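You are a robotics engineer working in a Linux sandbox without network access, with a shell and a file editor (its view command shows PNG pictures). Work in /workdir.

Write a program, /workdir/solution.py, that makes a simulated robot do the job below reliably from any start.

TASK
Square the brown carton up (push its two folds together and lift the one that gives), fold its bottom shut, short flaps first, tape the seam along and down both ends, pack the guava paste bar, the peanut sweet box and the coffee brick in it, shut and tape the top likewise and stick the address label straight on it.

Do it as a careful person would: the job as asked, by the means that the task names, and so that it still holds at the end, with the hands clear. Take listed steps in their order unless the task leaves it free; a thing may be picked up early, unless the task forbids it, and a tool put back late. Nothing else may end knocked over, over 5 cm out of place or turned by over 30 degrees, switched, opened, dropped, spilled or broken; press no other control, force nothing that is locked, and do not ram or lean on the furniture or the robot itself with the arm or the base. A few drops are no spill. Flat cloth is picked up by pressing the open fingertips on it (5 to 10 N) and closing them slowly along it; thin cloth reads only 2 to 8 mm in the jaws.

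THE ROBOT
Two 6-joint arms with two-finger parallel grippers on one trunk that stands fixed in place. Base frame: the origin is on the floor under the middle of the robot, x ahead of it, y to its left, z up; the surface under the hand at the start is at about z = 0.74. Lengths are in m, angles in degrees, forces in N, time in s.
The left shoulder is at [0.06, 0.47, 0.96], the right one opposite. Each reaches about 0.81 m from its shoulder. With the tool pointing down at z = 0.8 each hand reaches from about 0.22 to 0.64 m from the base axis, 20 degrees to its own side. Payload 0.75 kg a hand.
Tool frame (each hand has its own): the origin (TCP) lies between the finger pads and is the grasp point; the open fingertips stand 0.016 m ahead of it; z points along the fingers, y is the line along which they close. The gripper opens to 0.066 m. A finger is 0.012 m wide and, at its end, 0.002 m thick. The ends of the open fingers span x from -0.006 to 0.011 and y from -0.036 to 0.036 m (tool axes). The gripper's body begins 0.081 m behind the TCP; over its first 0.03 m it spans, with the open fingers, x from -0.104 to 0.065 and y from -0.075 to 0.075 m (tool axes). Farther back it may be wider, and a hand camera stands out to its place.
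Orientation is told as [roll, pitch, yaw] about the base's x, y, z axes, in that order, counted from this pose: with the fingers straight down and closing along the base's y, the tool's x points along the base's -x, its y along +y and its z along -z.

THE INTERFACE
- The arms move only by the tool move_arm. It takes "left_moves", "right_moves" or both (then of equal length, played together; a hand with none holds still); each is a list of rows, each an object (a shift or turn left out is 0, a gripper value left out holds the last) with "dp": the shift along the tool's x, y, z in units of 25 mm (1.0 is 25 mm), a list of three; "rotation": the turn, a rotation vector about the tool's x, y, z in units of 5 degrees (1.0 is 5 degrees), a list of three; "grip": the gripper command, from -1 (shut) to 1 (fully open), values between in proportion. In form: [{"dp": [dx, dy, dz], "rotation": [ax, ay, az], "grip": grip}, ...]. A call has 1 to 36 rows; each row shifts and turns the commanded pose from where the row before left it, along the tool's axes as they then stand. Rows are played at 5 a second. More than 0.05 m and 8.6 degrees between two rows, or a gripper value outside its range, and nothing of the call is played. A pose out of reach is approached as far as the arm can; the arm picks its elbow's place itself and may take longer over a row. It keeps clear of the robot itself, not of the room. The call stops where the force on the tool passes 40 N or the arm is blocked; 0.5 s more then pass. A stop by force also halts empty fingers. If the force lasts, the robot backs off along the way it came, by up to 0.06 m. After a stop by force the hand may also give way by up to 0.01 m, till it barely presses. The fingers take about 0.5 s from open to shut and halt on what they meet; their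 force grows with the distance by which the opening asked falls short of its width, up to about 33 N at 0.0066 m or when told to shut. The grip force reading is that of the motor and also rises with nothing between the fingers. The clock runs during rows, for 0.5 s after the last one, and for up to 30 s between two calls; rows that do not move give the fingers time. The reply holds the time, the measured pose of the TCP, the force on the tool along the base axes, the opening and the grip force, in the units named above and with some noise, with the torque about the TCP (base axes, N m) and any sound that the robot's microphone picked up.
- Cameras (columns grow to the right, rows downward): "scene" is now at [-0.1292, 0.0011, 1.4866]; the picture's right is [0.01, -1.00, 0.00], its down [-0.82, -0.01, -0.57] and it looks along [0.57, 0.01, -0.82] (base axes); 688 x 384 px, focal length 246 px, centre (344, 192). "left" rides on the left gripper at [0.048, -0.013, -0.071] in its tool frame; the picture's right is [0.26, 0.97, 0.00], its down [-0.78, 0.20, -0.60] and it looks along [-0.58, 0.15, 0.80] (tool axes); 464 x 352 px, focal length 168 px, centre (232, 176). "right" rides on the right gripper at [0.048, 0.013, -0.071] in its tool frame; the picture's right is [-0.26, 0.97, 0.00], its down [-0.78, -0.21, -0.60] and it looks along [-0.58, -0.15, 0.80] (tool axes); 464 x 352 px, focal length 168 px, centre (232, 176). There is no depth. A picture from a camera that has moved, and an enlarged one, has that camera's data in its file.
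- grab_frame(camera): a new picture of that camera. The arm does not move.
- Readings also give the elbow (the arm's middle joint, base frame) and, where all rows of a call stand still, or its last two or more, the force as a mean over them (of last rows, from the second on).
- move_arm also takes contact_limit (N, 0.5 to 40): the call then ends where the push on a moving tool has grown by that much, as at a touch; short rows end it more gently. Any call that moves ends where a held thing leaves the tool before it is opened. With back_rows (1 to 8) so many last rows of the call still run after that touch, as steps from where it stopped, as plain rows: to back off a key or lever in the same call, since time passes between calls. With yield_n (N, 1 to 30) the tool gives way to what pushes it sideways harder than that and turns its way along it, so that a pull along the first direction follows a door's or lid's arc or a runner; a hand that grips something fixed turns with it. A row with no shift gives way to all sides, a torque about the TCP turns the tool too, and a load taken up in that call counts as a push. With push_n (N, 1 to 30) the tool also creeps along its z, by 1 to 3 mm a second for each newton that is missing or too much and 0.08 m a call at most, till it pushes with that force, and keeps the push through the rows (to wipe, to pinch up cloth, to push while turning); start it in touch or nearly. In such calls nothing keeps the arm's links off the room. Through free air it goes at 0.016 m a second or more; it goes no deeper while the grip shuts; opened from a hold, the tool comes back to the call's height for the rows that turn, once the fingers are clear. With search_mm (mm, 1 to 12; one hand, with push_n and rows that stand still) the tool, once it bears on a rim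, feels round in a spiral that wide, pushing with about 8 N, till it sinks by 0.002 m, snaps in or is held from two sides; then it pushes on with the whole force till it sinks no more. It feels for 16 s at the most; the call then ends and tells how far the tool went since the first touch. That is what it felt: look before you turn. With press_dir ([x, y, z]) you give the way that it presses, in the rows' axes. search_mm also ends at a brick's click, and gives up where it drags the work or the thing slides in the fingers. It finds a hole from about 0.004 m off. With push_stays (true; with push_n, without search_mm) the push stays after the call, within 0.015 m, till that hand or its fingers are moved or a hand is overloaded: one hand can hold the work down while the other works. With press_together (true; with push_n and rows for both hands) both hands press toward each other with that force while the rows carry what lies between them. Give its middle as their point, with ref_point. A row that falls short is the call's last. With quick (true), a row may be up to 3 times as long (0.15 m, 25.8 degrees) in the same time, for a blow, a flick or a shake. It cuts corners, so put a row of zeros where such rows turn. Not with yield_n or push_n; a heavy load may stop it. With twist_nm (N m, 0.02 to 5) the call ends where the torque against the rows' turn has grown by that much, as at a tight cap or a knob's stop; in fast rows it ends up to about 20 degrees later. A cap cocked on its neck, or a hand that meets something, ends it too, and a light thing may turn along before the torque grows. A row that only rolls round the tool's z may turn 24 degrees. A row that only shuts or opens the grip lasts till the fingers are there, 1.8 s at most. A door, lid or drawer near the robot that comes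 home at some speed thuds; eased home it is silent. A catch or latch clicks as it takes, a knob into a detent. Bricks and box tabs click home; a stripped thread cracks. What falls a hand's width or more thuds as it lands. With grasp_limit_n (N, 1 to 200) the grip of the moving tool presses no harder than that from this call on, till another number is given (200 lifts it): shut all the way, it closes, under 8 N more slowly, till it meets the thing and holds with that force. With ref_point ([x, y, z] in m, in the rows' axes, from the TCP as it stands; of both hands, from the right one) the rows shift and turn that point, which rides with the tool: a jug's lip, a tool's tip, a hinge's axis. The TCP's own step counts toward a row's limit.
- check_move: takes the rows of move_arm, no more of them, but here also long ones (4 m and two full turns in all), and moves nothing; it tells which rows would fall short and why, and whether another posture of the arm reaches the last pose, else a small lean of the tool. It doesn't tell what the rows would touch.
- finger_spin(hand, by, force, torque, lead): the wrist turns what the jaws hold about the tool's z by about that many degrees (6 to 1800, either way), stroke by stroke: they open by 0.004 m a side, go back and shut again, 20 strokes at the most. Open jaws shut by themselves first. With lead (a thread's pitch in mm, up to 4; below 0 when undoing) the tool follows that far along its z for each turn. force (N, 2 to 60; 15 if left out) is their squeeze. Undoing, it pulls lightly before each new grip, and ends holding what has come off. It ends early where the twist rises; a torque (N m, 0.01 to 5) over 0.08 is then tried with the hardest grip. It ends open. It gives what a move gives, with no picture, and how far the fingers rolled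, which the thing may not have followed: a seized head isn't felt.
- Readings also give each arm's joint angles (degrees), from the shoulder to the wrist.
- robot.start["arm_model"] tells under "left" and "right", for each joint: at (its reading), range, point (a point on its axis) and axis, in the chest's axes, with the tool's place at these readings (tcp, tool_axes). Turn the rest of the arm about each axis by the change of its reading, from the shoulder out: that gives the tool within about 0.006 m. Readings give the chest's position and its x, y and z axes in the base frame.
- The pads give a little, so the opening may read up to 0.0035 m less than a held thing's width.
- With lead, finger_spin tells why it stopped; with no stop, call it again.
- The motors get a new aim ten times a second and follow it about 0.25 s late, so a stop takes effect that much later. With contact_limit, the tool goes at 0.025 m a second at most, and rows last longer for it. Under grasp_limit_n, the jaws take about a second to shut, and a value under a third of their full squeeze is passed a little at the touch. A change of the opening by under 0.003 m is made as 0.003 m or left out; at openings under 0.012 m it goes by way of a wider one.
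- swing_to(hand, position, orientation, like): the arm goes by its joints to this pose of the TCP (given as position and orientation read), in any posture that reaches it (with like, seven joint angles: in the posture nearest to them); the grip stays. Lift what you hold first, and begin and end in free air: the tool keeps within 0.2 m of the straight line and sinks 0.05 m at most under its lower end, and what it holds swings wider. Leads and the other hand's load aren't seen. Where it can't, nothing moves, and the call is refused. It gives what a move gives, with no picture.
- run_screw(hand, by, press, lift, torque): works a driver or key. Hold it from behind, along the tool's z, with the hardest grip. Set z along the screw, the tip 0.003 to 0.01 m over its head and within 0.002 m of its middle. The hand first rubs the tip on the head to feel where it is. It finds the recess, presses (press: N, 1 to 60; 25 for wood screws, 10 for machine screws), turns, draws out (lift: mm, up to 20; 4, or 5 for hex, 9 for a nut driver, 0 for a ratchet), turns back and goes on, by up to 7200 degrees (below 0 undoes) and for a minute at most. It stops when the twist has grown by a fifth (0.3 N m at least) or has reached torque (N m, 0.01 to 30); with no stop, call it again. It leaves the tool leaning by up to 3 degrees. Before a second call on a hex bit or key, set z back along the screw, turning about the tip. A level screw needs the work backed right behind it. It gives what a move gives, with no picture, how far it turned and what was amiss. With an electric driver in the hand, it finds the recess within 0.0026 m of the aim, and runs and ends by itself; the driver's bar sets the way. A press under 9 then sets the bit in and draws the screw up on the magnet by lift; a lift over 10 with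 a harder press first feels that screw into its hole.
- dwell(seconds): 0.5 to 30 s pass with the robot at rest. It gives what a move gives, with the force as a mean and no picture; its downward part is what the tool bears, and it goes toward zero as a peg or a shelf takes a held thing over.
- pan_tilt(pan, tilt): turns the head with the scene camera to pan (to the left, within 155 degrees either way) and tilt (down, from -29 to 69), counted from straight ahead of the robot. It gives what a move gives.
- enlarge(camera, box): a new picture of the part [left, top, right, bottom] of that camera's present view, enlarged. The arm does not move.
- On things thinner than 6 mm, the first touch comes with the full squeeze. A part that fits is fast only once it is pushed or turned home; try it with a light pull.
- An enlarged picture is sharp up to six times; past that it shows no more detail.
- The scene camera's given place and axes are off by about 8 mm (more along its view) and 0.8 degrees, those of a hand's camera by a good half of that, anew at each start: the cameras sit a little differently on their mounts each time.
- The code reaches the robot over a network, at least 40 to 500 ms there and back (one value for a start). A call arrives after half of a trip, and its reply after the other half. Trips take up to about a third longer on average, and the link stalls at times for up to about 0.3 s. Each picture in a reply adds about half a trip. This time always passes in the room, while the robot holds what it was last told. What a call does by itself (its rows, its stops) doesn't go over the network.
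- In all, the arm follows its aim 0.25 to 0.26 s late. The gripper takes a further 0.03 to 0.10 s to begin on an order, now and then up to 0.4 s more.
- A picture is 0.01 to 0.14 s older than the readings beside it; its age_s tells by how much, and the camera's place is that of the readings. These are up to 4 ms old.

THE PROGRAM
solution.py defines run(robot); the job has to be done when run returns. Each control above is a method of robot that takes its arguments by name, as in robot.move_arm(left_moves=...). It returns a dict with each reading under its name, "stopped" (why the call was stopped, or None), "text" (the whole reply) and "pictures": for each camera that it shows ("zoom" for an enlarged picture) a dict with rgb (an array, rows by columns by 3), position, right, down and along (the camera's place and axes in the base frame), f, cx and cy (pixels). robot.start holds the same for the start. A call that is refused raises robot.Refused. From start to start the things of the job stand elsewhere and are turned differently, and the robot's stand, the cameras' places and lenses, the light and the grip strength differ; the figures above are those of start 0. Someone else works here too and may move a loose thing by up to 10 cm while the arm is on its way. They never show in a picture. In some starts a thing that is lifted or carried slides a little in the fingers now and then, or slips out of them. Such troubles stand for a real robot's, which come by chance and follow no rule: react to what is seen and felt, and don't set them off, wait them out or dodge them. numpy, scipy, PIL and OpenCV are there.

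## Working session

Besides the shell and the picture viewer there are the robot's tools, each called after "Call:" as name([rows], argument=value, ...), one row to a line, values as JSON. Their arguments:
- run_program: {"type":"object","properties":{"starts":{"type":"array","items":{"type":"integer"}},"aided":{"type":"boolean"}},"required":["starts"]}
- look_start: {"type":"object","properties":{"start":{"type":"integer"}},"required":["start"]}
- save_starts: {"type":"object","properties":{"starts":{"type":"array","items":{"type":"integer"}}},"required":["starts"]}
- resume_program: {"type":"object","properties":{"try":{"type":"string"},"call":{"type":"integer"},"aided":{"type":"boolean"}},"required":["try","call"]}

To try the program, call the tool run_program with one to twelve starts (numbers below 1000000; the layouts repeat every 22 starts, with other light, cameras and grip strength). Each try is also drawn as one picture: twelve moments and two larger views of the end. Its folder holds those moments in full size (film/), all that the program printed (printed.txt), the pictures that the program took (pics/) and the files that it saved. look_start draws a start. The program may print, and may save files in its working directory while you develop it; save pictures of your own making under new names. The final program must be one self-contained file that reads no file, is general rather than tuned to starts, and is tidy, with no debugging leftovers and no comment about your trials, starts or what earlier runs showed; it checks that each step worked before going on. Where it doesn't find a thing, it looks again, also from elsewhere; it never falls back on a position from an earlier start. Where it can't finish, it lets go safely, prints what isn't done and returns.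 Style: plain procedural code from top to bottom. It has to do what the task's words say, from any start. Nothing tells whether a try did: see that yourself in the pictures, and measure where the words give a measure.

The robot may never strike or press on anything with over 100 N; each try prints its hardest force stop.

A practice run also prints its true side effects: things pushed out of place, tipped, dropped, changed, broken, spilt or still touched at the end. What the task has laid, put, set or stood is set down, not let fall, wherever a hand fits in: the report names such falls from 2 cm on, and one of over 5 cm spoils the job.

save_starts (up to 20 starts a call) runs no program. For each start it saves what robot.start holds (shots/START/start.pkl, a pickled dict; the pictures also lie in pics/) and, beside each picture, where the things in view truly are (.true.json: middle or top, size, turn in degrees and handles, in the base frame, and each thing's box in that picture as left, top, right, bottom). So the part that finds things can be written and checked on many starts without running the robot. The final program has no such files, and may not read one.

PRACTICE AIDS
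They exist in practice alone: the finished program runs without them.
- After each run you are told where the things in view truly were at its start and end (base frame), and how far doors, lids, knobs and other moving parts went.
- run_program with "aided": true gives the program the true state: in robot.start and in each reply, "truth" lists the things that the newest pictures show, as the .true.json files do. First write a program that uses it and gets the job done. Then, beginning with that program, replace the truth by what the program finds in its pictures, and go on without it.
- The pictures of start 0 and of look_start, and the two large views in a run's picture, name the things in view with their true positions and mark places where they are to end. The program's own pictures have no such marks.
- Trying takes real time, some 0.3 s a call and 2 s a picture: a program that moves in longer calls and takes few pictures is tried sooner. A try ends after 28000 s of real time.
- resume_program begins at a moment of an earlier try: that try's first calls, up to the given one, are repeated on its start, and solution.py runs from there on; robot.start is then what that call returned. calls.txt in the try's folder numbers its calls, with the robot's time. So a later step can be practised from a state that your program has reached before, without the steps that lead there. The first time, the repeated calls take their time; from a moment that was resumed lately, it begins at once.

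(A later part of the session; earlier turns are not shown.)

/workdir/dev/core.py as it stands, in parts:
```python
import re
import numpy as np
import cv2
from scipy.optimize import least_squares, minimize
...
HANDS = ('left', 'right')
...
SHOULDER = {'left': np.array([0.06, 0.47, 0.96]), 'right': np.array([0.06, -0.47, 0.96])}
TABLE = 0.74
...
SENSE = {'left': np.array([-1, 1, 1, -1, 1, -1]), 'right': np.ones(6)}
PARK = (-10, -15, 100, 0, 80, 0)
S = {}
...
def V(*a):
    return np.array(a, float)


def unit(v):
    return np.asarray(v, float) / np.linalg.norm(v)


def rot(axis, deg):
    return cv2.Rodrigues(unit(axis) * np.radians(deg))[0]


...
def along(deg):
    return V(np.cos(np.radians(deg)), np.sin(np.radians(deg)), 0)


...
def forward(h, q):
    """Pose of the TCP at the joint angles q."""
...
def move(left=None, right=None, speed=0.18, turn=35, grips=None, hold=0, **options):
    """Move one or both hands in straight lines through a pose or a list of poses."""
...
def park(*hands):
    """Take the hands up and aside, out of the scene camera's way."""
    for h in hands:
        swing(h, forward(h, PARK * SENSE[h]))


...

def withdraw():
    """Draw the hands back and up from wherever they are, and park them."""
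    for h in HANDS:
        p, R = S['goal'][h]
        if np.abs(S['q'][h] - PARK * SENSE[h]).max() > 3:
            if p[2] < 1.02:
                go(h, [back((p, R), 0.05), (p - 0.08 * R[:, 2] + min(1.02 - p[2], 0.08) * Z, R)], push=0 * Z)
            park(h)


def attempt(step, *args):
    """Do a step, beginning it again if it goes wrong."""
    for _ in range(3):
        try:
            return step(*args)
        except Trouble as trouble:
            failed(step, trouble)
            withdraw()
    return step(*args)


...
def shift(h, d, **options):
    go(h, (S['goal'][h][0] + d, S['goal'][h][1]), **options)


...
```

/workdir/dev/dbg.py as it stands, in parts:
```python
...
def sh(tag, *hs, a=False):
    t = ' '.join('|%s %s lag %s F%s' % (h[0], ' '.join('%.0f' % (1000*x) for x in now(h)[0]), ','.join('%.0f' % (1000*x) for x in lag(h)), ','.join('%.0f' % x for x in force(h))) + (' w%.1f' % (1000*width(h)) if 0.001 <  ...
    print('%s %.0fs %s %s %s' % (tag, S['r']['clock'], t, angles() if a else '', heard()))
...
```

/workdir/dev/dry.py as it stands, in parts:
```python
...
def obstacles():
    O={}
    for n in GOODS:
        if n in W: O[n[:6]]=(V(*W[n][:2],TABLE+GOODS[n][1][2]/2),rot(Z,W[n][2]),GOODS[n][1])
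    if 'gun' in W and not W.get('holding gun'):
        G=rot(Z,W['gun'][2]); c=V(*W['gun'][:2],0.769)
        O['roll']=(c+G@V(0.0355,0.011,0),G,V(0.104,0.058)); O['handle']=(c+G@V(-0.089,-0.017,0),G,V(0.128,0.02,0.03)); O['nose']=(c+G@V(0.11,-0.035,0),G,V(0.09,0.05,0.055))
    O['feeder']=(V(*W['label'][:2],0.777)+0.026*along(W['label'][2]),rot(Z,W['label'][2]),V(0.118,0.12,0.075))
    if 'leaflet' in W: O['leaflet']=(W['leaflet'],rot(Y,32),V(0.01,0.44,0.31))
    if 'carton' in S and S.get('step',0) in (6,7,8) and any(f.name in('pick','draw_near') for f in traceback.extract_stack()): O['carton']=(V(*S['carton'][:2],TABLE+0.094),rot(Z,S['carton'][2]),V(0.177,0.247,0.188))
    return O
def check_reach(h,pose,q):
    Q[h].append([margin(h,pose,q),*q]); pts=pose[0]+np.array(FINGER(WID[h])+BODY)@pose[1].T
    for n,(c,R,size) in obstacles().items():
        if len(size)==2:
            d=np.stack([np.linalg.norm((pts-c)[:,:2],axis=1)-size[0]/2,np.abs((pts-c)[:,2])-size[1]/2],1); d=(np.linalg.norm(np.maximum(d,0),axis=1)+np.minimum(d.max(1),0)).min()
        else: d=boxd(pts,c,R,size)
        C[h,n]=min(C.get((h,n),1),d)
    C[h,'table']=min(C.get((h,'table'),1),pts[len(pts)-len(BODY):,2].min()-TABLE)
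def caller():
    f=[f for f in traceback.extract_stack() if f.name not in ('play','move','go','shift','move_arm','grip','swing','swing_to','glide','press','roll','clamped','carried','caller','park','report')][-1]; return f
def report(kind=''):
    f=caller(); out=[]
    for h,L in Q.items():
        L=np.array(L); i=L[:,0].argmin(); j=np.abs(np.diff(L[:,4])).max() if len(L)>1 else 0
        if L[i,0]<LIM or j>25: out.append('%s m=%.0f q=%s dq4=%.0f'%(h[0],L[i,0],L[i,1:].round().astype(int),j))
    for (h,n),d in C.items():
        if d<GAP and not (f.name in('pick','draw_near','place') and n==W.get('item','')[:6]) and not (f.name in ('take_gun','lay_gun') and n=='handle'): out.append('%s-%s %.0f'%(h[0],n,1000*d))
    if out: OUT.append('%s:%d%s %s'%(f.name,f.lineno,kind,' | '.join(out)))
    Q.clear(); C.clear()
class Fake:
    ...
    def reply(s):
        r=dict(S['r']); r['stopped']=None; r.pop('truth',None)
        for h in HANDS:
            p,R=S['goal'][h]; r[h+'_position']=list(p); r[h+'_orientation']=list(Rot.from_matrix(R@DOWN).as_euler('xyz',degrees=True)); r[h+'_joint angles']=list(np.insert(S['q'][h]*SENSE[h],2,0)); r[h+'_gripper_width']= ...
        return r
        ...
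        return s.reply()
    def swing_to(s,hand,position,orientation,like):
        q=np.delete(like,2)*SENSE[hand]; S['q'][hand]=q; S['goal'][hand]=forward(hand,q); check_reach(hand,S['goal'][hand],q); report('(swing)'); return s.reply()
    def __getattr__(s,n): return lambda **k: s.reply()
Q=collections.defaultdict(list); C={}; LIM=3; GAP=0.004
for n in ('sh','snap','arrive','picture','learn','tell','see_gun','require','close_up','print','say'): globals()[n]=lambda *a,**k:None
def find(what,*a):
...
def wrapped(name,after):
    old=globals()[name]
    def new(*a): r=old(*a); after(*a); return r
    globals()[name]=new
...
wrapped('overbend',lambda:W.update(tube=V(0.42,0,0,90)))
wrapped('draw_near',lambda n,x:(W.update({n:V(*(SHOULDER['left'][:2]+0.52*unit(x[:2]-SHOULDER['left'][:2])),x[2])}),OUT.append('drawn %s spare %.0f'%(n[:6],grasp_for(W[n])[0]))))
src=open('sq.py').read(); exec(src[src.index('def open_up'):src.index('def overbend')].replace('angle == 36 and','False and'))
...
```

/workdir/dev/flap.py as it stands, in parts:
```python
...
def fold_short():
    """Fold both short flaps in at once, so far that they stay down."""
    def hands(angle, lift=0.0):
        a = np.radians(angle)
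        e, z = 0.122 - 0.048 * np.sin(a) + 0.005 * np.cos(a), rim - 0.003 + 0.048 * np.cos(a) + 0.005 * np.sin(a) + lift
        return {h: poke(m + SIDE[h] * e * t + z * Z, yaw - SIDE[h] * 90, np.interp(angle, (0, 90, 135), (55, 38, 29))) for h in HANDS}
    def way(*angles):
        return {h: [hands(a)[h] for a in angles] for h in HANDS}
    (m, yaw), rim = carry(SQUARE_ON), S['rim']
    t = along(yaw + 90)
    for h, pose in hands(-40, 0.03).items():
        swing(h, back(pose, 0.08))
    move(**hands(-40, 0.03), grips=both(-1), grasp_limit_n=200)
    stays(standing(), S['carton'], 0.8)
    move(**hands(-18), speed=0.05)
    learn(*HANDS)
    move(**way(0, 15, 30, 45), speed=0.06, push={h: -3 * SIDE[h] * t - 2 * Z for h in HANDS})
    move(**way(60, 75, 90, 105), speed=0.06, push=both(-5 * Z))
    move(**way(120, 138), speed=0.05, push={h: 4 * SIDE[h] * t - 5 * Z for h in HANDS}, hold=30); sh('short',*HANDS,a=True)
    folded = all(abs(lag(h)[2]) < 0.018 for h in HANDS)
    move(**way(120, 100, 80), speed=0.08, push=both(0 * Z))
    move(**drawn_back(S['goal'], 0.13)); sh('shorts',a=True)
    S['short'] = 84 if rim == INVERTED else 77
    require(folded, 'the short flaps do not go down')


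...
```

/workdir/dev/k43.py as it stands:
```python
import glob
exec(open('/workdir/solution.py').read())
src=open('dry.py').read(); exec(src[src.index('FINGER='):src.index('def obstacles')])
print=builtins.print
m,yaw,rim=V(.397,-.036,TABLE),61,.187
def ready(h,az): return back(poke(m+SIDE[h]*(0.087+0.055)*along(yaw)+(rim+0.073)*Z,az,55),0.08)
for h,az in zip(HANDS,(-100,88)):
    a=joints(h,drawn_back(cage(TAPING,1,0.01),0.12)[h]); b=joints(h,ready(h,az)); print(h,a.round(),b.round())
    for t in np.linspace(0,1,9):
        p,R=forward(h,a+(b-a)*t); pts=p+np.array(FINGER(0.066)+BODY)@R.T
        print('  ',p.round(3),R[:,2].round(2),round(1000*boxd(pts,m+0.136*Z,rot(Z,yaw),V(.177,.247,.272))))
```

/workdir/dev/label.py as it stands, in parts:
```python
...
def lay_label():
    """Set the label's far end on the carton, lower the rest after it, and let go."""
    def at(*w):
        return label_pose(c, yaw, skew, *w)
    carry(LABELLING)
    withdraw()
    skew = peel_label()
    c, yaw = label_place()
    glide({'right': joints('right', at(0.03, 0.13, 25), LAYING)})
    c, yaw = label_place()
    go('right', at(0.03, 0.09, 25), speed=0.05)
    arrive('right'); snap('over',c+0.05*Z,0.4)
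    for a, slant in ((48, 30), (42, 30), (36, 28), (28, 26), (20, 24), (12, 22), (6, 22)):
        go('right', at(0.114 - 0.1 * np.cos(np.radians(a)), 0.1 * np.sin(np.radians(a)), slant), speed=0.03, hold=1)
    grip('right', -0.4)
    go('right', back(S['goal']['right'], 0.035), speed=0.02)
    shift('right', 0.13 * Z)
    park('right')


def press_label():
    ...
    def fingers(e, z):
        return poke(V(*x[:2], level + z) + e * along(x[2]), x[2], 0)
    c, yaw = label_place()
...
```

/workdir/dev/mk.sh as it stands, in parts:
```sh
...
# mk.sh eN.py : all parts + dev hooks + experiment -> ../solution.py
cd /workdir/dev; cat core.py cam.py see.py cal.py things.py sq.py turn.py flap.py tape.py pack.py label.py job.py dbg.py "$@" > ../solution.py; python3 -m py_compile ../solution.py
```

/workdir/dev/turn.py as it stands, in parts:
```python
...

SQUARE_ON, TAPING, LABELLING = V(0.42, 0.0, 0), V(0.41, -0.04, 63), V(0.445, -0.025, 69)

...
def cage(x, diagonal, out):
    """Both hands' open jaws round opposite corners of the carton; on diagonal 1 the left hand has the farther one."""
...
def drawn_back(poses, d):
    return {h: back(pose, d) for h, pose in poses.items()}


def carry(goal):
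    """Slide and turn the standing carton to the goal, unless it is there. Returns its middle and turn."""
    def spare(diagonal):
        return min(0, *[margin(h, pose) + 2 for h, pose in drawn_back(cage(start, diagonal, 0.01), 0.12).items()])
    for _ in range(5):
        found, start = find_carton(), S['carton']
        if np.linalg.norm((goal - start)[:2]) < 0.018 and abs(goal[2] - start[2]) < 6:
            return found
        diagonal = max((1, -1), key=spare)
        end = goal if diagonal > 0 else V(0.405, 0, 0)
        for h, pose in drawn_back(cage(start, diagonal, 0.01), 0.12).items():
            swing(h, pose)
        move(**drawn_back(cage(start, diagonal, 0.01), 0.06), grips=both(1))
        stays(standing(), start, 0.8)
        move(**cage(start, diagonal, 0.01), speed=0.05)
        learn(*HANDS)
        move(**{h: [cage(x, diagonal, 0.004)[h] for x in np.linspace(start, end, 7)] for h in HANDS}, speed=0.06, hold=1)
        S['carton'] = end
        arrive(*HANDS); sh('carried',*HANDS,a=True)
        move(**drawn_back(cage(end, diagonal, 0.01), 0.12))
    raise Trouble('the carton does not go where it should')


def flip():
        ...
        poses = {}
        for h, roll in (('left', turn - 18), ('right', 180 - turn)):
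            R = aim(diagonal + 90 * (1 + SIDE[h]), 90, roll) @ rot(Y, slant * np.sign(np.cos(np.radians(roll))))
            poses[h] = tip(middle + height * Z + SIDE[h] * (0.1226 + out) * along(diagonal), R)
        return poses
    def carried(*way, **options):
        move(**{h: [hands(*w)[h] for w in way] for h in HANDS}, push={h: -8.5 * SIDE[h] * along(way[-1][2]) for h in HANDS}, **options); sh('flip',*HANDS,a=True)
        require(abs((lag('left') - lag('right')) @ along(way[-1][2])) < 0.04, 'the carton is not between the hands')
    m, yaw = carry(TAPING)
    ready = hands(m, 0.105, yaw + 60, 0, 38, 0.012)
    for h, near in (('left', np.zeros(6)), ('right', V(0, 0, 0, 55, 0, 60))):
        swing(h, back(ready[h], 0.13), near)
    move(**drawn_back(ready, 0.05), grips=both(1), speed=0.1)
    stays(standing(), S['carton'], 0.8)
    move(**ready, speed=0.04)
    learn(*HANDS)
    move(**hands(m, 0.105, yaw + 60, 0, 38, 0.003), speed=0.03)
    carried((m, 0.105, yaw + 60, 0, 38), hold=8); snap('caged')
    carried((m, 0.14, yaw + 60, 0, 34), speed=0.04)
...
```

Call:
resume_program(try="110_start3", call=118, aided=true)

```text
start 3: the program ran to its end; ended at 221 s after 10 calls; force stops 0; side effects: none; picture: runs/111_start3/film.png
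truly, at the start (base frame, m): brown carton middle [0.436, 0.11, 0.742], turned -96.0 degrees; guava paste bar middle [0.385, 0.406, 0.759], turned 57.0 degrees; brown carton inside top [0.391, 0.114, 0.828], turned -96.0 degrees; peanut sweet box middle [0.532, 0.4, 0.759], turned -79.0 degrees; coffee brick middle [0.676, 0.302, 0.761], turned 1.0 degrees; address label middle [0.487, -0.466, 0.815], turned -85.0 degrees; brown carton back bottom flap middle [0.325, -0.05, 0.752], turned to 0.0 degrees (shut 90.0, open 0.0); brown carton back wall middle [0.418, -0.059, 0.752], turned to 178.0 degrees (shut 90.0, open 0.0); brown carton front bottom flap middle [0.342, 0.119, 0.742], turned to 0.0 degrees (shut 90.0, open 0.0); brown carton back top flap middle [0.512, -0.069, 0.752], turned to 0.0 degrees (shut 90.0, open 0.0); brown carton left bottom flap middle [0.35, 0.154, 0.749], turned to 0.0 degrees (shut 90.0, open 0.0); brown carton left wall middle [0.439, 0.145, 0.749], turned to 2.0 degrees (shut 90.0, open 0.0); brown carton front top flap middle [0.529, 0.1, 0.742], turned to 0.0 degrees (shut 90.0, open 0.0); brown carton left top flap middle [0.529, 0.135, 0.749], turned to 0.0 degrees (shut 90.0, open 0.0); red tape gun middle [0.556, -0.304, 0.769], turned 4.0 degrees
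truly, at the end (base frame, m): brown carton middle [0.349, -0.101, 0.876], turned -36.0 degrees; guava paste bar middle [0.385, 0.406, 0.759], turned 57.0 degrees; brown carton inside top [0.401, -0.031, 0.921], turned -36.0 degrees; peanut sweet box middle [0.532, 0.4, 0.759], turned -79.0 degrees; coffee brick middle [0.676, 0.302, 0.761], turned 1.0 degrees; address label middle [0.487, -0.466, 0.815], turned -85.0 degrees; brown carton back bottom flap middle [0.457, 0.035, 0.97], turned to -0.1 degrees (shut 90.0, open 0.0); brown carton front bottom flap middle [0.349, -0.101, 0.97], turned to -0.2 degrees (shut 90.0, open 0.0); brown carton back wall middle [0.457, 0.035, 0.876], turned to 92.3 degrees (shut 90.0, open 0.0); brown carton left bottom flap middle [0.339, 0.012, 0.928], turned to 83.2 degrees (shut 90.0, open 0.0); brown carton right bottom flap middle [0.468, -0.079, 0.928], turned to 83.5 degrees (shut 90.0, open 0.0); brown carton left wall middle [0.305, 0.039, 0.876], turned to 87.7 degrees (shut 90.0, open 0.0); brown carton right wall middle [0.502, -0.105, 0.876], turned to 87.7 degrees (shut 90.0, open 0.0); brown carton back top flap middle [0.458, 0.035, 0.783], turned to -0.2 degrees (shut 90.0, open 0.0); brown carton front top flap middle [0.35, -0.1, 0.783], turned to 1.2 degrees (shut 90.0, open 0.0); brown carton left top flap middle [0.305, 0.039, 0.787], turned to -0.0 degrees (shut 90.0, open 0.0)
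truly, parts that move: brown carton back bottom flap turns from 90 (shut) to 0 (open) degrees: 0 at the start, -0.1 to 0.2 on the way, -0.1 at the end; brown carton back wall turns from 90 (shut) to 0 (open) degrees: 178 at the start, 45 to 178 on the way, 92.3 at the end; brown carton front bottom flap turns from 90 (shut) to 0 (open) degrees: 0 at the start, -0.5 to 2.5 on the way, -0.2 at the end; brown carton back top flap turns from 90 (shut) to 0 (open) degrees: 0 at the start, -0.5 to 0.7 on the way, -0.2 at the end; brown carton left bottom flap turns from 90 (shut) to 0 (open) degrees: 0 at the start, 0 to 140.5 on the way, 83.2 at the end; brown carton left wall turns from 90 (shut) to 0 (open) degrees: 2 at the start, 2 to 135 on the way, 87.7 at the end; brown carton front top flap turns from 90 (shut) to 0 (open) degrees: 0 at the start, 0 to 5.6 on the way, 1.2 at the end; brown carton left top flap turns from 90 (shut) to 0 (open) degrees: 0 at the start, 0 to 0 on the way, -0 at the end
a lbf=84 rbf=84 lw=88 in[388, -36, 921] -31.0 [ -41.    0.  147. -128.   29.  149.] [ -41.    0.  147. -128.   29.  149.] [  12.   34.   80.   46.   79. -113.]
waited lbf=84 rbf=84 lw=88 in[388, -36, 921] -31.0 [ -41.    0.  147. -128.   29.  149.] [ -41.    0.  147. -128.   29.  149.] [  12.   34.   80.   47.   79. -113.]
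left lbf=83 rbf=84 in[401, -31, 921] -36.0 [-18.  23.  75. -56.  79.  92.] [-18.  23.  75. -56.  79.  92.] [  12.   34.   79.   46.   79. -113.]
right lbf=83 rbf=84 lw=88 in[401, -31, 921] -36.0 [-18.  23.  75. -56.  79.  92.] [-18.  23.  75. -56.  79.  92.] [ 15. -14. 123.  59.  66. -97.]
```

```bash
cd /workdir/dev; sed -i 's/a=joints(h,drawn_back(cage(TAPING,1,0.01),0.12)\[h\])/a=joints(h,drawn_back(cage(TAPING,1,0.01),0.12)[h],V(0,0,0,-128 if h=="left" else 0,0,149 if h=="left" else 0))/' k43.py; python3 k43.py | head -10
```

```text
left [ -39.   -1.  147. -128.   30.  149.] [-18.  23.  75. -56.  79.  92.]
   [0.298 0.179 0.898] [ 0.33 -0.76 -0.56] 76
   [0.331 0.146 0.936] [ 0.29 -0.85 -0.45] 33
   [0.357 0.123 0.971] [ 0.23 -0.9  -0.36] 1
   [0.38  0.109 1.001] [ 0.15 -0.94 -0.3 ] -5
   [0.399 0.103 1.024] [ 0.06 -0.96 -0.29] 5
   [0.418 0.107 1.04 ] [-0.02 -0.95 -0.31] 25
   [0.437 0.118 1.049] [-0.08 -0.92 -0.38] 48
   [0.457 0.138 1.054] [-0.13 -0.88 -0.47] 76
   [0.479 0.165 1.055] [-0.14 -0.81 -0.57] 108
```

```bash
cd /workdir/dev; python3 - <<'P'
s=open('core.py').read()
old=s[s.index("def withdraw():"):s.index("def attempt(")]
new='''def withdraw():
    """Draw the hands back and up from wherever they are, as far as the arms allow, and park them."""
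    for h in HANDS:
        if np.abs(S['q'][h] - PARK * SENSE[h]).max() > 3:
            for way in (-0.06 * S['goal'][h][1][:, 2], 0.08 * Z + 0.04 * unit(SHOULDER[h] - S['goal'][h][0])):
                if S['goal'][h][0][2] < 1.04:
                    with suppress(Trouble):
                        shift(h, way, push=0 * Z)
            park(h)


'''
s=s.replace(old,new).replace("import re\n","import re\nfrom contextlib import suppress\n")
open('core.py','w').write(s)
s=open('turn.py').read()
s=s.replace("        move(**drawn_back(cage(end, diagonal, 0.01), 0.12))\n","        move(**drawn_back(cage(end, diagonal, 0.01), 0.04))\n        withdraw()\n")
s=s.replace("V(0.445, -0.025, 69)","V(0.44, -0.04, 68)")
open('turn.py','w').write(s)
s=open('tape.py').read()
s=s.replace("    carry(TAPING)\n    withdraw()\n","    carry(TAPING)\n")
open('tape.py','w').write(s)
s=open('label.py').read()
s=s.replace("    carry(LABELLING)\n    withdraw()\n","    carry(LABELLING)\n").replace("e * along(x[2]), x[2], 0)","e * along(x[2]), x[2], 12)")
open('label.py','w').write(s)
s=open('flap.py').read()
s=s.replace("    move(**drawn_back(S['goal'], 0.13)); sh('shorts',a=True)\n","    move(**drawn_back(S['goal'], 0.07)); sh('shorts',a=True)\n    withdraw()\n")
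open('flap.py','w').write(s)
s=open('dry.py').read()
old=s[s.index("    def swing_to("):s.index("    def __getattr__")]
new='''    def swing_to(s,hand,position,orientation,like):
        q=np.delete(like,2)*SENSE[hand]; q0=S['q'][hand].copy(); W['swinging']=1
        for t in np.linspace(0,1,15): qq=q0+(q-q0)*t; check_reach(hand,forward(hand,qq),qq)
        W['swinging']=0; Q[hand]=Q[hand][-1:]; S['q'][hand]=q; S['goal'][hand]=forward(hand,q); report('(swing)'); return s.reply()
'''
s=s.replace(old,new)
s=s.replace("    return O\n","""    if W.get('swinging'):
        if S.get('step',0)>1 or W.get('stood'): H=S['rim']+(0.085 if min(S['near'],S['far'])<50 else 0.055 if S['near']<60 else 0); O['BOX']=(V(*S['carton'][:2],TABLE+H/2),rot(Z,S['carton'][2]),V(0.177,0.247,H))
        elif len(W['tube'])==4: O['BOX']=(V(*W['tube'][:2],TABLE+0.088),rot(Z,W['tube'][2]),V(0.272,0.247,0.177))
    return O
""")
s=s.replace("if d<GAP and","if d<(0.035 if n=='BOX' else 0.015 if kind else GAP) and")
s=s.replace("wrapped('draw_near'","wrapped('stand',lambda x:W.update(stood=1))\nwrapped('draw_near'")
s=s.replace("def caller():\n    f=[f for f in traceback.extract_stack() if f.name not in (","def caller():\n    f=[f for f in traceback.extract_stack() if f.name not in ('withdraw',")
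open('dry.py','w').write(s)
P
./mk.sh all.py; python3 dry.py 1 13 2>&1 | cut -c1-420 | sed 's/slide [^;]*//; s/drawn [^;]*//g'
```

```text
<string>:234: UserWarning: Gimbal lock detected. Setting third angle to zero since it is not possible to uniquely determine all angles.
COMMON
  flip:937(swing) r-BOX 29
0 
1 ;; open_up:15 r-roll 4 ;; 
2 ;; 
3 
4 
5 
6 
7 ;; take_gun:1096(swing) r-BOX 32
8 
9 
10 ;; open_up:13 r-roll 4 ;; open_up:15 r-roll -0 ;; open_up:16 r-roll 0 ;; stand:855 r-roll 3 ;; stand:857 r-roll 3 ;; stand:858 r-roll 3
11 
12 ;; 
13 
14 
15 
16 ;; take_gun:1096(swing) r-BOX 34 ;; 
17 ;; open_up:15 r-handle 2 ;; 
18 ;; 
19 ;; take_gun:1096(swing) r m=0 q=[  18    9  112   -3   39 -172] dq4=0 ;; take_gun:1097 r m=1 q=[  18   12  115   -4   33 -171] dq4=1 ;; take_gun:1107 r m=-0 q=[  18    6  110   -3   44 -172] dq4=1 ;; run_tape:1172 r m=3 q=[  18    6  108   -1   47 -169] dq4=3 ;; lay_gun:1117 r m=1 q=[  19   -1  111   -5   42 -171] dq4=12 ;; tape:1227 r m=3 q=[  19   -8  120   -5   4
20 
21 ;; open_up:15 r-roll 4 ;; 
```

Call:
run_program(starts=[0,1,2,4,6,7], aided=true)

```text
start 0: the program ran to its end; ended at 890 s after 577 calls; force stops 0; side effects: none; picture: runs/112_start0/film.png
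truly, at the start (base frame, m): guava paste bar middle [0.307, 0.355, 0.759], turned 1.0 degrees; brown carton inside top [0.405, 0.11, 0.828], turned -90.0 degrees; peanut sweet box middle [0.461, 0.325, 0.759], turned -27.0 degrees; coffee brick middle [0.645, 0.319, 0.761], turned 19.0 degrees; address label middle [0.525, -0.43, 0.815], turned -90.0 degrees; brown carton back bottom flap middle [0.356, -0.06, 0.752], turned to 0.0 degrees (shut 90.0, open 0.0); brown carton front bottom flap middle [0.356, 0.11, 0.742], turned to 0.0 degrees (shut 90.0, open 0.0); brown carton left wall middle [0.45, 0.145, 0.749], turned to 2.0 degrees (shut 90.0, open 0.0); brown carton left bottom flap middle [0.36, 0.145, 0.749], turned to 0.0 degrees (shut 90.0, open 0.0); brown carton back wall middle [0.45, -0.06, 0.752], turned to 178.0 degrees (shut 90.0, open 0.0); brown carton left top flap middle [0.54, 0.145, 0.749], turned to 0.0 degrees (shut 90.0, open 0.0); brown carton front top flap middle [0.544, 0.11, 0.742], turned to 0.0 degrees (shut 90.0, open 0.0); brown carton back top flap middle [0.544, -0.06, 0.752], turned to 0.0 degrees (shut 90.0, open 0.0); red tape gun middle [0.449, -0.276, 0.769], turned 2.0 degrees
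truly, at the end (base frame, m): brown carton middle [0.469, 0.043, 0.792], turned -24.0 degrees; guava paste bar middle [0.516, -0.065, 0.766], turned -117.0 degrees; brown carton inside top [0.434, -0.037, 0.748], turned -24.0 degrees; peanut sweet box middle [0.36, 0.008, 0.766], turned 65.0 degrees; coffee brick middle [0.438, -0.026, 0.764], turned 66.0 degrees; address label middle [0.42, -0.064, 0.845], turned -114.0 degrees; label feeder middle [0.551, -0.43, 0.777], turned -90.0 degrees; red tape gun middle [0.451, -0.276, 0.769], turned 1.0 degrees
truly, parts that move: brown carton back bottom flap turns from 90 (shut) to 0 (open) degrees: 0 at the start, -0.4 to 90.3 on the way, 90 at the end; brown carton front bottom flap turns from 90 (shut) to 0 (open) degrees: 0 at the start, -0.5 to 90.3 on the way, 90 at the end; brown carton left wall turns from 90 (shut) to 0 (open) degrees: 2 at the start, 2 to 135 on the way, 89.7 at the end; brown carton left bottom flap turns from 90 (shut) to 0 (open) degrees: 0 at the start, 0 to 140.7 on the way, 89.7 at the end; brown carton back wall turns from 90 (shut) to 0 (open) degrees: 178 at the start, 45 to 178 on the way, 90.3 at the end; brown carton left top flap turns from 90 (shut) to 0 (open) degrees: 0 at the start, 0 to 128.5 on the way, 89.9 at the end; brown carton front top flap turns from 90 (shut) to 0 (open) degrees: 0 at the start, -1.8 to 90.3 on the way, 90.2 at the end; brown carton back top flap turns from 90 (shut) to 0 (open) degrees: 0 at the start, -1.7 to 90.3 on the way, 90.2 at the end
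ALL DONE 890s

start 1: the program ran to its end; ended at 1001 s after 575 calls; force stops 0; side effects: none; picture: runs/112_start1/film.png
truly, at the start (base frame, m): brown carton middle [0.5, 0.06, 0.742], turned -90.0 degrees; guava paste bar middle [0.355, 0.343, 0.759], turned 89.0 degrees; brown carton inside top [0.455, 0.06, 0.828], turned -90.0 degrees; peanut sweet box middle [0.623, 0.376, 0.759], turned -100.0 degrees; coffee brick middle [0.682, 0.245, 0.761], turned 6.0 degrees; address label middle [0.575, -0.48, 0.815], turned -90.0 degrees; brown carton left bottom flap middle [0.41, 0.095, 0.749], turned to 0.0 degrees (shut 90.0, open 0.0); brown carton left wall middle [0.5, 0.095, 0.749], turned to 2.0 degrees (shut 90.0, open 0.0); brown carton front bottom flap middle [0.406, 0.06, 0.742], turned to 0.0 degrees (shut 90.0, open 0.0); brown carton back bottom flap middle [0.406, -0.11, 0.752], turned to 0.0 degrees (shut 90.0, open 0.0); brown carton left top flap middle [0.59, 0.095, 0.749], turned to 0.0 degrees (shut 90.0, open 0.0); brown carton back wall middle [0.5, -0.11, 0.752], turned to 178.0 degrees (shut 90.0, open 0.0); brown carton front top flap middle [0.594, 0.06, 0.742], turned to 0.0 degrees (shut 90.0, open 0.0)
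truly, at the end (base frame, m): brown carton middle [0.474, 0.036, 0.792], turned -24.0 degrees; guava paste bar middle [0.525, -0.066, 0.766], turned 63.0 degrees; brown carton inside top [0.438, -0.043, 0.748], turned -24.0 degrees; peanut sweet box middle [0.369, 0.004, 0.766], turned -117.0 degrees; coffee brick middle [0.449, -0.03, 0.764], turned 66.0 degrees; address label middle [0.417, -0.075, 0.845], turned -114.0 degrees; label feeder middle [0.601, -0.48, 0.777], turned -90.0 degrees; red tape gun middle [0.504, -0.328, 0.769], turned 1.0 degrees
truly, parts that move: brown carton left bottom flap turns from 90 (shut) to 0 (open) degrees: 0 at the start, 0 to 141.7 on the way, 89.7 at the end; brown carton left wall turns from 90 (shut) to 0 (open) degrees: 2 at the start, 2 to 135 on the way, 89.9 at the end; brown carton front bottom flap turns from 90 (shut) to 0 (open) degrees: 0 at the start, -0.7 to 90.3 on the way, 90 at the end; brown carton back bottom flap turns from 90 (shut) to 0 (open) degrees: 0 at the start, -0.2 to 90.3 on the way, 90 at the end; brown carton left top flap turns from 90 (shut) to 0 (open) degrees: 0 at the start, 0 to 128 on the way, 89.9 at the end; brown carton back wall turns from 90 (shut) to 0 (open) degrees: 178 at the start, 45 to 178 on the way, 90.1 at the end; brown carton front top flap turns from 90 (shut) to 0 (open) degrees: 0 at the start, -1.3 to 90.3 on the way, 90.2 at the end; brown carton right wall turns from 90 (shut) to 0 (open) degrees: 2 at the start, 2 to 135 on the way, 89.9 at the end
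ALL DONE 1000s

start 2: the program ran to its end; ended at 987 s after 588 calls; force stops 0; side effects: none; picture: runs/112_start2/film.png
truly, at the start (base frame, m): brown carton middle [0.357, 0.129, 0.742], turned -83.0 degrees; guava paste bar middle [0.324, 0.401, 0.759], turned 149.0 degrees; brown carton inside top [0.313, 0.124, 0.828], turned -83.0 degrees; peanut sweet box middle [0.45, 0.343, 0.759], turned -88.0 degrees; coffee brick middle [0.685, 0.3, 0.761], turned 19.0 degrees; address label middle [0.424, -0.438, 0.815], turned -117.0 degrees; brown carton back wall middle [0.378, -0.039, 0.752], turned to 178.0 degrees (shut 90.0, open 0.0); brown carton back bottom flap middle [0.285, -0.05, 0.752], turned to 0.0 degrees (shut 90.0, open 0.0); brown carton back top flap middle [0.471, -0.028, 0.752], turned to 0.0 degrees (shut 90.0, open 0.0); brown carton front bottom flap middle [0.264, 0.118, 0.742], turned to 0.0 degrees (shut 90.0, open 0.0); brown carton left wall middle [0.353, 0.164, 0.749], turned to 2.0 degrees (shut 90.0, open 0.0); brown carton left bottom flap middle [0.264, 0.153, 0.749], turned to 0.0 degrees (shut 90.0, open 0.0); brown carton front top flap middle [0.451, 0.141, 0.742], turned to 0.0 degrees (shut 90.0, open 0.0); brown carton left top flap middle [0.442, 0.175, 0.749], turned to 0.0 degrees (shut 90.0, open 0.0); red tape gun middle [0.434, -0.256, 0.769], turned -5.0 degrees; leaflet middle [0.74, -0.115, 0.873], turned -94.0 degrees
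truly, at the end (base frame, m): brown carton middle [0.472, 0.04, 0.792], turned -23.0 degrees; guava paste bar middle [0.52, -0.067, 0.766], turned 62.0 degrees; brown carton inside top [0.438, -0.04, 0.748], turned -23.0 degrees; peanut sweet box middle [0.365, 0.003, 0.766], turned -116.0 degrees; coffee brick middle [0.444, -0.025, 0.764], turned 67.0 degrees; address label middle [0.43, -0.076, 0.845], turned -114.0 degrees; label feeder middle [0.447, -0.449, 0.777], turned -117.0 degrees; red tape gun middle [0.439, -0.257, 0.769], turned -6.0 degrees
truly, parts that move: brown carton back wall turns from 90 (shut) to 0 (open) degrees: 178 at the start, 45 to 178 on the way, 90.3 at the end; brown carton back bottom flap turns from 90 (shut) to 0 (open) degrees: 0 at the start, 0 to 90.3 on the way, 90 at the end; brown carton back top flap turns from 90 (shut) to 0 (open) degrees: 0 at the start, -1.2 to 90.3 on the way, 90.1 at the end; brown carton front bottom flap turns from 90 (shut) to 0 (open) degrees: 0 at the start, -1.4 to 90.3 on the way, 90 at the end; brown carton left wall turns from 90 (shut) to 0 (open) degrees: 2 at the start, 2 to 135 on the way, 89.7 at the end; brown carton left bottom flap turns from 90 (shut) to 0 (open) degrees: 0 at the start, 0 to 141.3 on the way, 89.7 at the end; brown carton front top flap turns from 90 (shut) to 0 (open) degrees: 0 at the start, -1.4 to 90.3 on the way, 90.2 at the end; brown carton left top flap turns from 90 (shut) to 0 (open) degrees: 0 at the start, 0 to 128 on the way, 89.9 at the end
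ALL DONE 986s

start 4: the program ran to its end; ended at 987 s after 648 calls; force stops 0; side effects: none; picture: runs/112_start4/film.png
truly, at the start (base frame, m): guava paste bar middle [0.325, 0.411, 0.759], turned 55.0 degrees; brown carton inside top [0.389, 0.145, 0.828], turned -94.0 degrees; peanut sweet box middle [0.444, 0.364, 0.759], turned -106.0 degrees; coffee brick middle [0.563, 0.363, 0.761], turned 105.0 degrees; address label middle [0.525, -0.43, 0.815], turned -90.0 degrees; brown carton back bottom flap middle [0.329, -0.021, 0.752], turned to 0.0 degrees (shut 90.0, open 0.0); brown carton back wall middle [0.422, -0.027, 0.752], turned to 178.0 degrees (shut 90.0, open 0.0); brown carton front bottom flap middle [0.34, 0.148, 0.742], turned to 0.0 degrees (shut 90.0, open 0.0); brown carton left bottom flap middle [0.346, 0.183, 0.749], turned to 0.0 degrees (shut 90.0, open 0.0); brown carton left wall middle [0.435, 0.177, 0.749], turned to 2.0 degrees (shut 90.0, open 0.0); brown carton back top flap middle [0.516, -0.033, 0.752], turned to 0.0 degrees (shut 90.0, open 0.0); brown carton left top flap middle [0.525, 0.172, 0.749], turned to 0.0 degrees (shut 90.0, open 0.0); red tape gun middle [0.449, -0.276, 0.769], turned 2.0 degrees; brown carton front top flap middle [0.527, 0.136, 0.742], turned to 0.0 degrees (shut 90.0, open 0.0)
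truly, at the end (base frame, m): brown carton middle [0.472, 0.038, 0.792], turned -24.0 degrees; guava paste bar middle [0.524, -0.063, 0.766], turned -115.0 degrees; peanut sweet box middle [0.362, 0.002, 0.766], turned -117.0 degrees; coffee brick middle [0.443, -0.026, 0.764], turned -113.0 degrees; address label middle [0.428, -0.076, 0.845], turned -114.0 degrees; label feeder middle [0.551, -0.43, 0.777], turned -90.0 degrees; red tape gun middle [0.465, -0.278, 0.769], turned 1.0 degrees
truly, parts that move: brown carton back bottom flap turns from 90 (shut) to 0 (open) degrees: 0 at the start, 0 to 90.3 on the way, 90 at the end; brown carton back wall turns from 90 (shut) to 0 (open) degrees: 178 at the start, 45 to 178 on the way, 90.1 at the end; brown carton front bottom flap turns from 90 (shut) to 0 (open) degrees: 0 at the start, -0.2 to 90.3 on the way, 90 at the end; brown carton left bottom flap turns from 90 (shut) to 0 (open) degrees: 0 at the start, 0 to 140.6 on the way, 89.7 at the end; brown carton left wall turns from 90 (shut) to 0 (open) degrees: 2 at the start, 2 to 135 on the way, 89.9 at the end; brown carton back top flap turns from 90 (shut) to 0 (open) degrees: 0 at the start, -2.5 to 90.3 on the way, 90.1 at the end; brown carton left top flap turns from 90 (shut) to 0 (open) degrees: 0 at the start, 0 to 128.1 on the way, 89.9 at the end; brown carton front top flap turns from 90 (shut) to 0 (open) degrees: 0 at the start, -2.3 to 90.3 on the way, 90.2 at the end
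TROUBLE #493 761s the tape is not all along the seam and down both ends | tape:1228
ALL DONE 986s

start 6: the program ran to its end; ended at 279 s after 220 calls; force stops 0; side effects: none; picture: runs/112_start6/film.png
truly, at the start (base frame, m): brown carton middle [0.461, 0.108, 0.742], turned -82.0 degrees; guava paste bar middle [0.322, 0.361, 0.759], turned 90.0 degrees; brown carton inside top [0.417, 0.102, 0.828], turned -82.0 degrees; peanut sweet box middle [0.41, 0.406, 0.759], turned 96.0 degrees; coffee brick middle [0.54, 0.374, 0.761], turned 62.0 degrees; address label middle [0.533, -0.461, 0.815], turned -83.0 degrees; brown carton back bottom flap middle [0.392, -0.073, 0.752], turned to 0.0 degrees (shut 90.0, open 0.0); brown carton left bottom flap middle [0.367, 0.13, 0.749], turned to 0.0 degrees (shut 90.0, open 0.0); brown carton left wall middle [0.456, 0.143, 0.749], turned to 2.0 degrees (shut 90.0, open 0.0); brown carton front bottom flap middle [0.368, 0.095, 0.742], turned to 0.0 degrees (shut 90.0, open 0.0); brown carton back wall middle [0.485, -0.06, 0.752], turned to 178.0 degrees (shut 90.0, open 0.0); brown carton left top flap middle [0.545, 0.156, 0.749], turned to 0.0 degrees (shut 90.0, open 0.0); brown carton front top flap middle [0.554, 0.122, 0.742], turned to 0.0 degrees (shut 90.0, open 0.0); brown carton back top flap middle [0.578, -0.047, 0.752], turned to 0.0 degrees (shut 90.0, open 0.0); red tape gun middle [0.485, -0.266, 0.769], turned -11.0 degrees
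truly, at the end (base frame, m): brown carton middle [0.354, -0.109, 0.876], turned -25.0 degrees; guava paste bar middle [0.322, 0.361, 0.759], turned 90.0 degrees; brown carton inside top [0.39, -0.03, 0.921], turned -25.0 degrees; peanut sweet box middle [0.41, 0.406, 0.759], turned 96.0 degrees; coffee brick middle [0.54, 0.374, 0.761], turned 62.0 degrees; address label middle [0.533, -0.461, 0.815], turned -83.0 degrees; brown carton left wall middle [0.28, 0.022, 0.876], turned to 90.2 degrees (shut 90.0, open 0.0); brown carton right wall middle [0.501, -0.082, 0.876], turned to 90.2 degrees (shut 90.0, open 0.0); red tape gun middle [0.489, -0.275, 0.769], turned -13.0 degrees; brown carton left top flap middle [0.28, 0.022, 0.787], turned to 0.4 degrees (shut 90.0, open 0.0); brown carton left bottom flap middle [0.319, 0.004, 0.925], turned to 87.6 degrees (shut 90.0, open 0.0); brown carton right top flap middle [0.5, -0.082, 0.787], turned to -0.1 degrees (shut 90.0, open 0.0); brown carton right bottom flap middle [0.461, -0.064, 0.925], turned to 87.6 degrees (shut 90.0, open 0.0); brown carton back wall middle [0.427, 0.049, 0.876], turned to 89.8 degrees (shut 90.0, open 0.0); brown carton back top flap middle [0.426, 0.048, 0.783], turned to 0.6 degrees (shut 90.0, open 0.0); brown carton front top flap middle [0.354, -0.109, 0.783], turned to 0.6 degrees (shut 90.0, open 0.0)
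truly, parts that move: brown carton back bottom flap turns from 90 (shut) to 0 (open) degrees: 0 at the start, -0.1 to 90.4 on the way, 51 at the end; brown carton left bottom flap turns from 90 (shut) to 0 (open) degrees: 0 at the start, 0 to 139.3 on the way, 87.6 at the end; brown carton left wall turns from 90 (shut) to 0 (open) degrees: 2 at the start, 2 to 135 on the way, 90.2 at the end; brown carton front bottom flap turns from 90 (shut) to 0 (open) degrees: 0 at the start, -1.1 to 90.4 on the way, 51 at the end; brown carton back wall turns from 90 (shut) to 0 (open) degrees: 178 at the start, 45 to 178 on the way, 89.8 at the end; brown carton left top flap turns from 90 (shut) to 0 (open) degrees: 0 at the start, 0 to 0.4 on the way, 0.4 at the end; brown carton front top flap turns from 90 (shut) to 0 (open) degrees: 0 at the start, -1.9 to 1.5 on the way, 0.6 at the end; brown carton back top flap turns from 90 (shut) to 0 (open) degrees: 0 at the start, -0.9 to 4.4 on the way, 0.6 at the end
TROUBLE #159 224s the long flaps are stuck | fold_long:1030
TROUBLE #178 240s something was moved while the hand was on its way | fold_long:1019 start_long:977 carry:899 stays:690
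TROUBLE #199 260s something was moved while the hand was on its way | fold_long:1019 start_long:977 carry:899 stays:690
ABORT step 3 Trouble('something was moved while the hand was on its way') fold_long:1019 start_long:977 carry:899 stays:690

start 7: the program ran to its end; ended at 357 s after 222 calls; force stops 0; side effects: yd carton back bottom is still touched; yd carton front bottom is still touched; picture: runs/112_start7/film.png
truly, at the start (base frame, m): brown carton middle [0.45, 0.095, 0.742], turned -83.0 degrees; guava paste bar middle [0.316, 0.414, 0.759], turned 84.0 degrees; brown carton inside top [0.406, 0.09, 0.828], turned -83.0 degrees; peanut sweet box middle [0.42, 0.452, 0.759], turned 100.0 degrees; coffee brick middle [0.518, 0.393, 0.761], turned -95.0 degrees; address label middle [0.484, -0.43, 0.815], turned -83.0 degrees; brown carton back bottom flap middle [0.377, -0.085, 0.752], turned to 0.0 degrees (shut 90.0, open 0.0); brown carton back wall middle [0.47, -0.074, 0.752], turned to 178.0 degrees (shut 90.0, open 0.0); brown carton front bottom flap middle [0.357, 0.084, 0.742], turned to 0.0 degrees (shut 90.0, open 0.0); brown carton left bottom flap middle [0.357, 0.119, 0.749], turned to 0.0 degrees (shut 90.0, open 0.0); brown carton left wall middle [0.446, 0.13, 0.749], turned to 2.0 degrees (shut 90.0, open 0.0); brown carton back top flap middle [0.563, -0.063, 0.752], turned to 0.0 degrees (shut 90.0, open 0.0); brown carton front top flap middle [0.543, 0.106, 0.742], turned to 0.0 degrees (shut 90.0, open 0.0); brown carton left top flap middle [0.536, 0.14, 0.749], turned to 0.0 degrees (shut 90.0, open 0.0); red tape gun middle [0.496, -0.256, 0.769], turned -5.0 degrees; leaflet middle [0.742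, 0.103, 0.873], turned -82.0 degrees
truly, at the end (base frame, m): brown carton middle [0.379, -0.1, 0.876], turned -26.0 degrees; guava paste bar middle [0.316, 0.414, 0.759], turned 84.0 degrees; brown carton inside top [0.417, -0.022, 0.921], turned -26.0 degrees; peanut sweet box middle [0.42, 0.452, 0.759], turned 100.0 degrees; coffee brick middle [0.518, 0.393, 0.761], turned -95.0 degrees; address label middle [0.484, -0.43, 0.815], turned -83.0 degrees; brown carton back bottom flap middle [0.454, 0.05, 0.97], turned to 8.1 degrees (shut 90.0, open 0.0); brown carton front bottom flap middle [0.384, -0.089, 0.969], turned to 16.2 degrees (shut 90.0, open 0.0); brown carton right bottom flap middle [0.489, -0.056, 0.931], turned to 79.2 degrees (shut 90.0, open 0.0); brown carton back wall middle [0.456, 0.056, 0.876], turned to 90.7 degrees (shut 90.0, open 0.0); brown carton left bottom flap middle [0.346, 0.012, 0.928], turned to 83.5 degrees (shut 90.0, open 0.0); brown carton right wall middle [0.527, -0.075, 0.876], turned to 89.3 degrees (shut 90.0, open 0.0); brown carton left wall middle [0.308, 0.031, 0.876], turned to 89.3 degrees (shut 90.0, open 0.0); brown carton front top flap middle [0.378, -0.101, 0.783], turned to -1.6 degrees (shut 90.0, open 0.0); brown carton back top flap middle [0.456, 0.055, 0.783], turned to 1.4 degrees (shut 90.0, open 0.0); brown carton right top flap middle [0.527, -0.076, 0.787], turned to -0.1 degrees (shut 90.0, open 0.0)
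truly, parts that move: brown carton back bottom flap turns from 90 (shut) to 0 (open) degrees: 0 at the start, 0 to 13.4 on the way, 8.1 at the end; brown carton back wall turns from 90 (shut) to 0 (open) degrees: 178 at the start, 45 to 178 on the way, 90.7 at the end; brown carton front bottom flap turns from 90 (shut) to 0 (open) degrees: 0 at the start, 0 to 18.2 on the way, 16.2 at the end; brown carton left bottom flap turns from 90 (shut) to 0 (open) degrees: 0 at the start, 0 to 140.4 on the way, 83.5 at the end; brown carton left wall turns from 90 (shut) to 0 (open) degrees: 2 at the start, 2 to 135 on the way, 89.3 at the end; brown carton back top flap turns from 90 (shut) to 0 (open) degrees: 0 at the start, -2.8 to 6 on the way, 1.4 at the end; brown carton front top flap turns from 90 (shut) to 0 (open) degrees: 0 at the start, -3.2 to 0.8 on the way, -1.6 at the end; brown carton left top flap turns from 90 (shut) to 0 (open) degrees: 0 at the start, 0 to 0.1 on the way, 0.1 at the end
TROUBLE #152 251s a move was cut short (stopped in row 2 (left hand): the arm was blocked (hand on something outside)) | fold_long:1027 <genexpr>:1027 folds:1013
TROUBLE #188 306s a move was cut short (stopped in row 2 (left hand): the arm was blocked (hand on something outside)) | fold_long:1027 <genexpr>:1027 folds:1013
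TROUBLE #221 357s a move was cut short (stopped in row 2 (left hand): the arm was blocked (hand on something outside)) | fold_long:1027 <genexpr>:1027 folds:1013
ABORT step 3 SystemExit('trouble')
```

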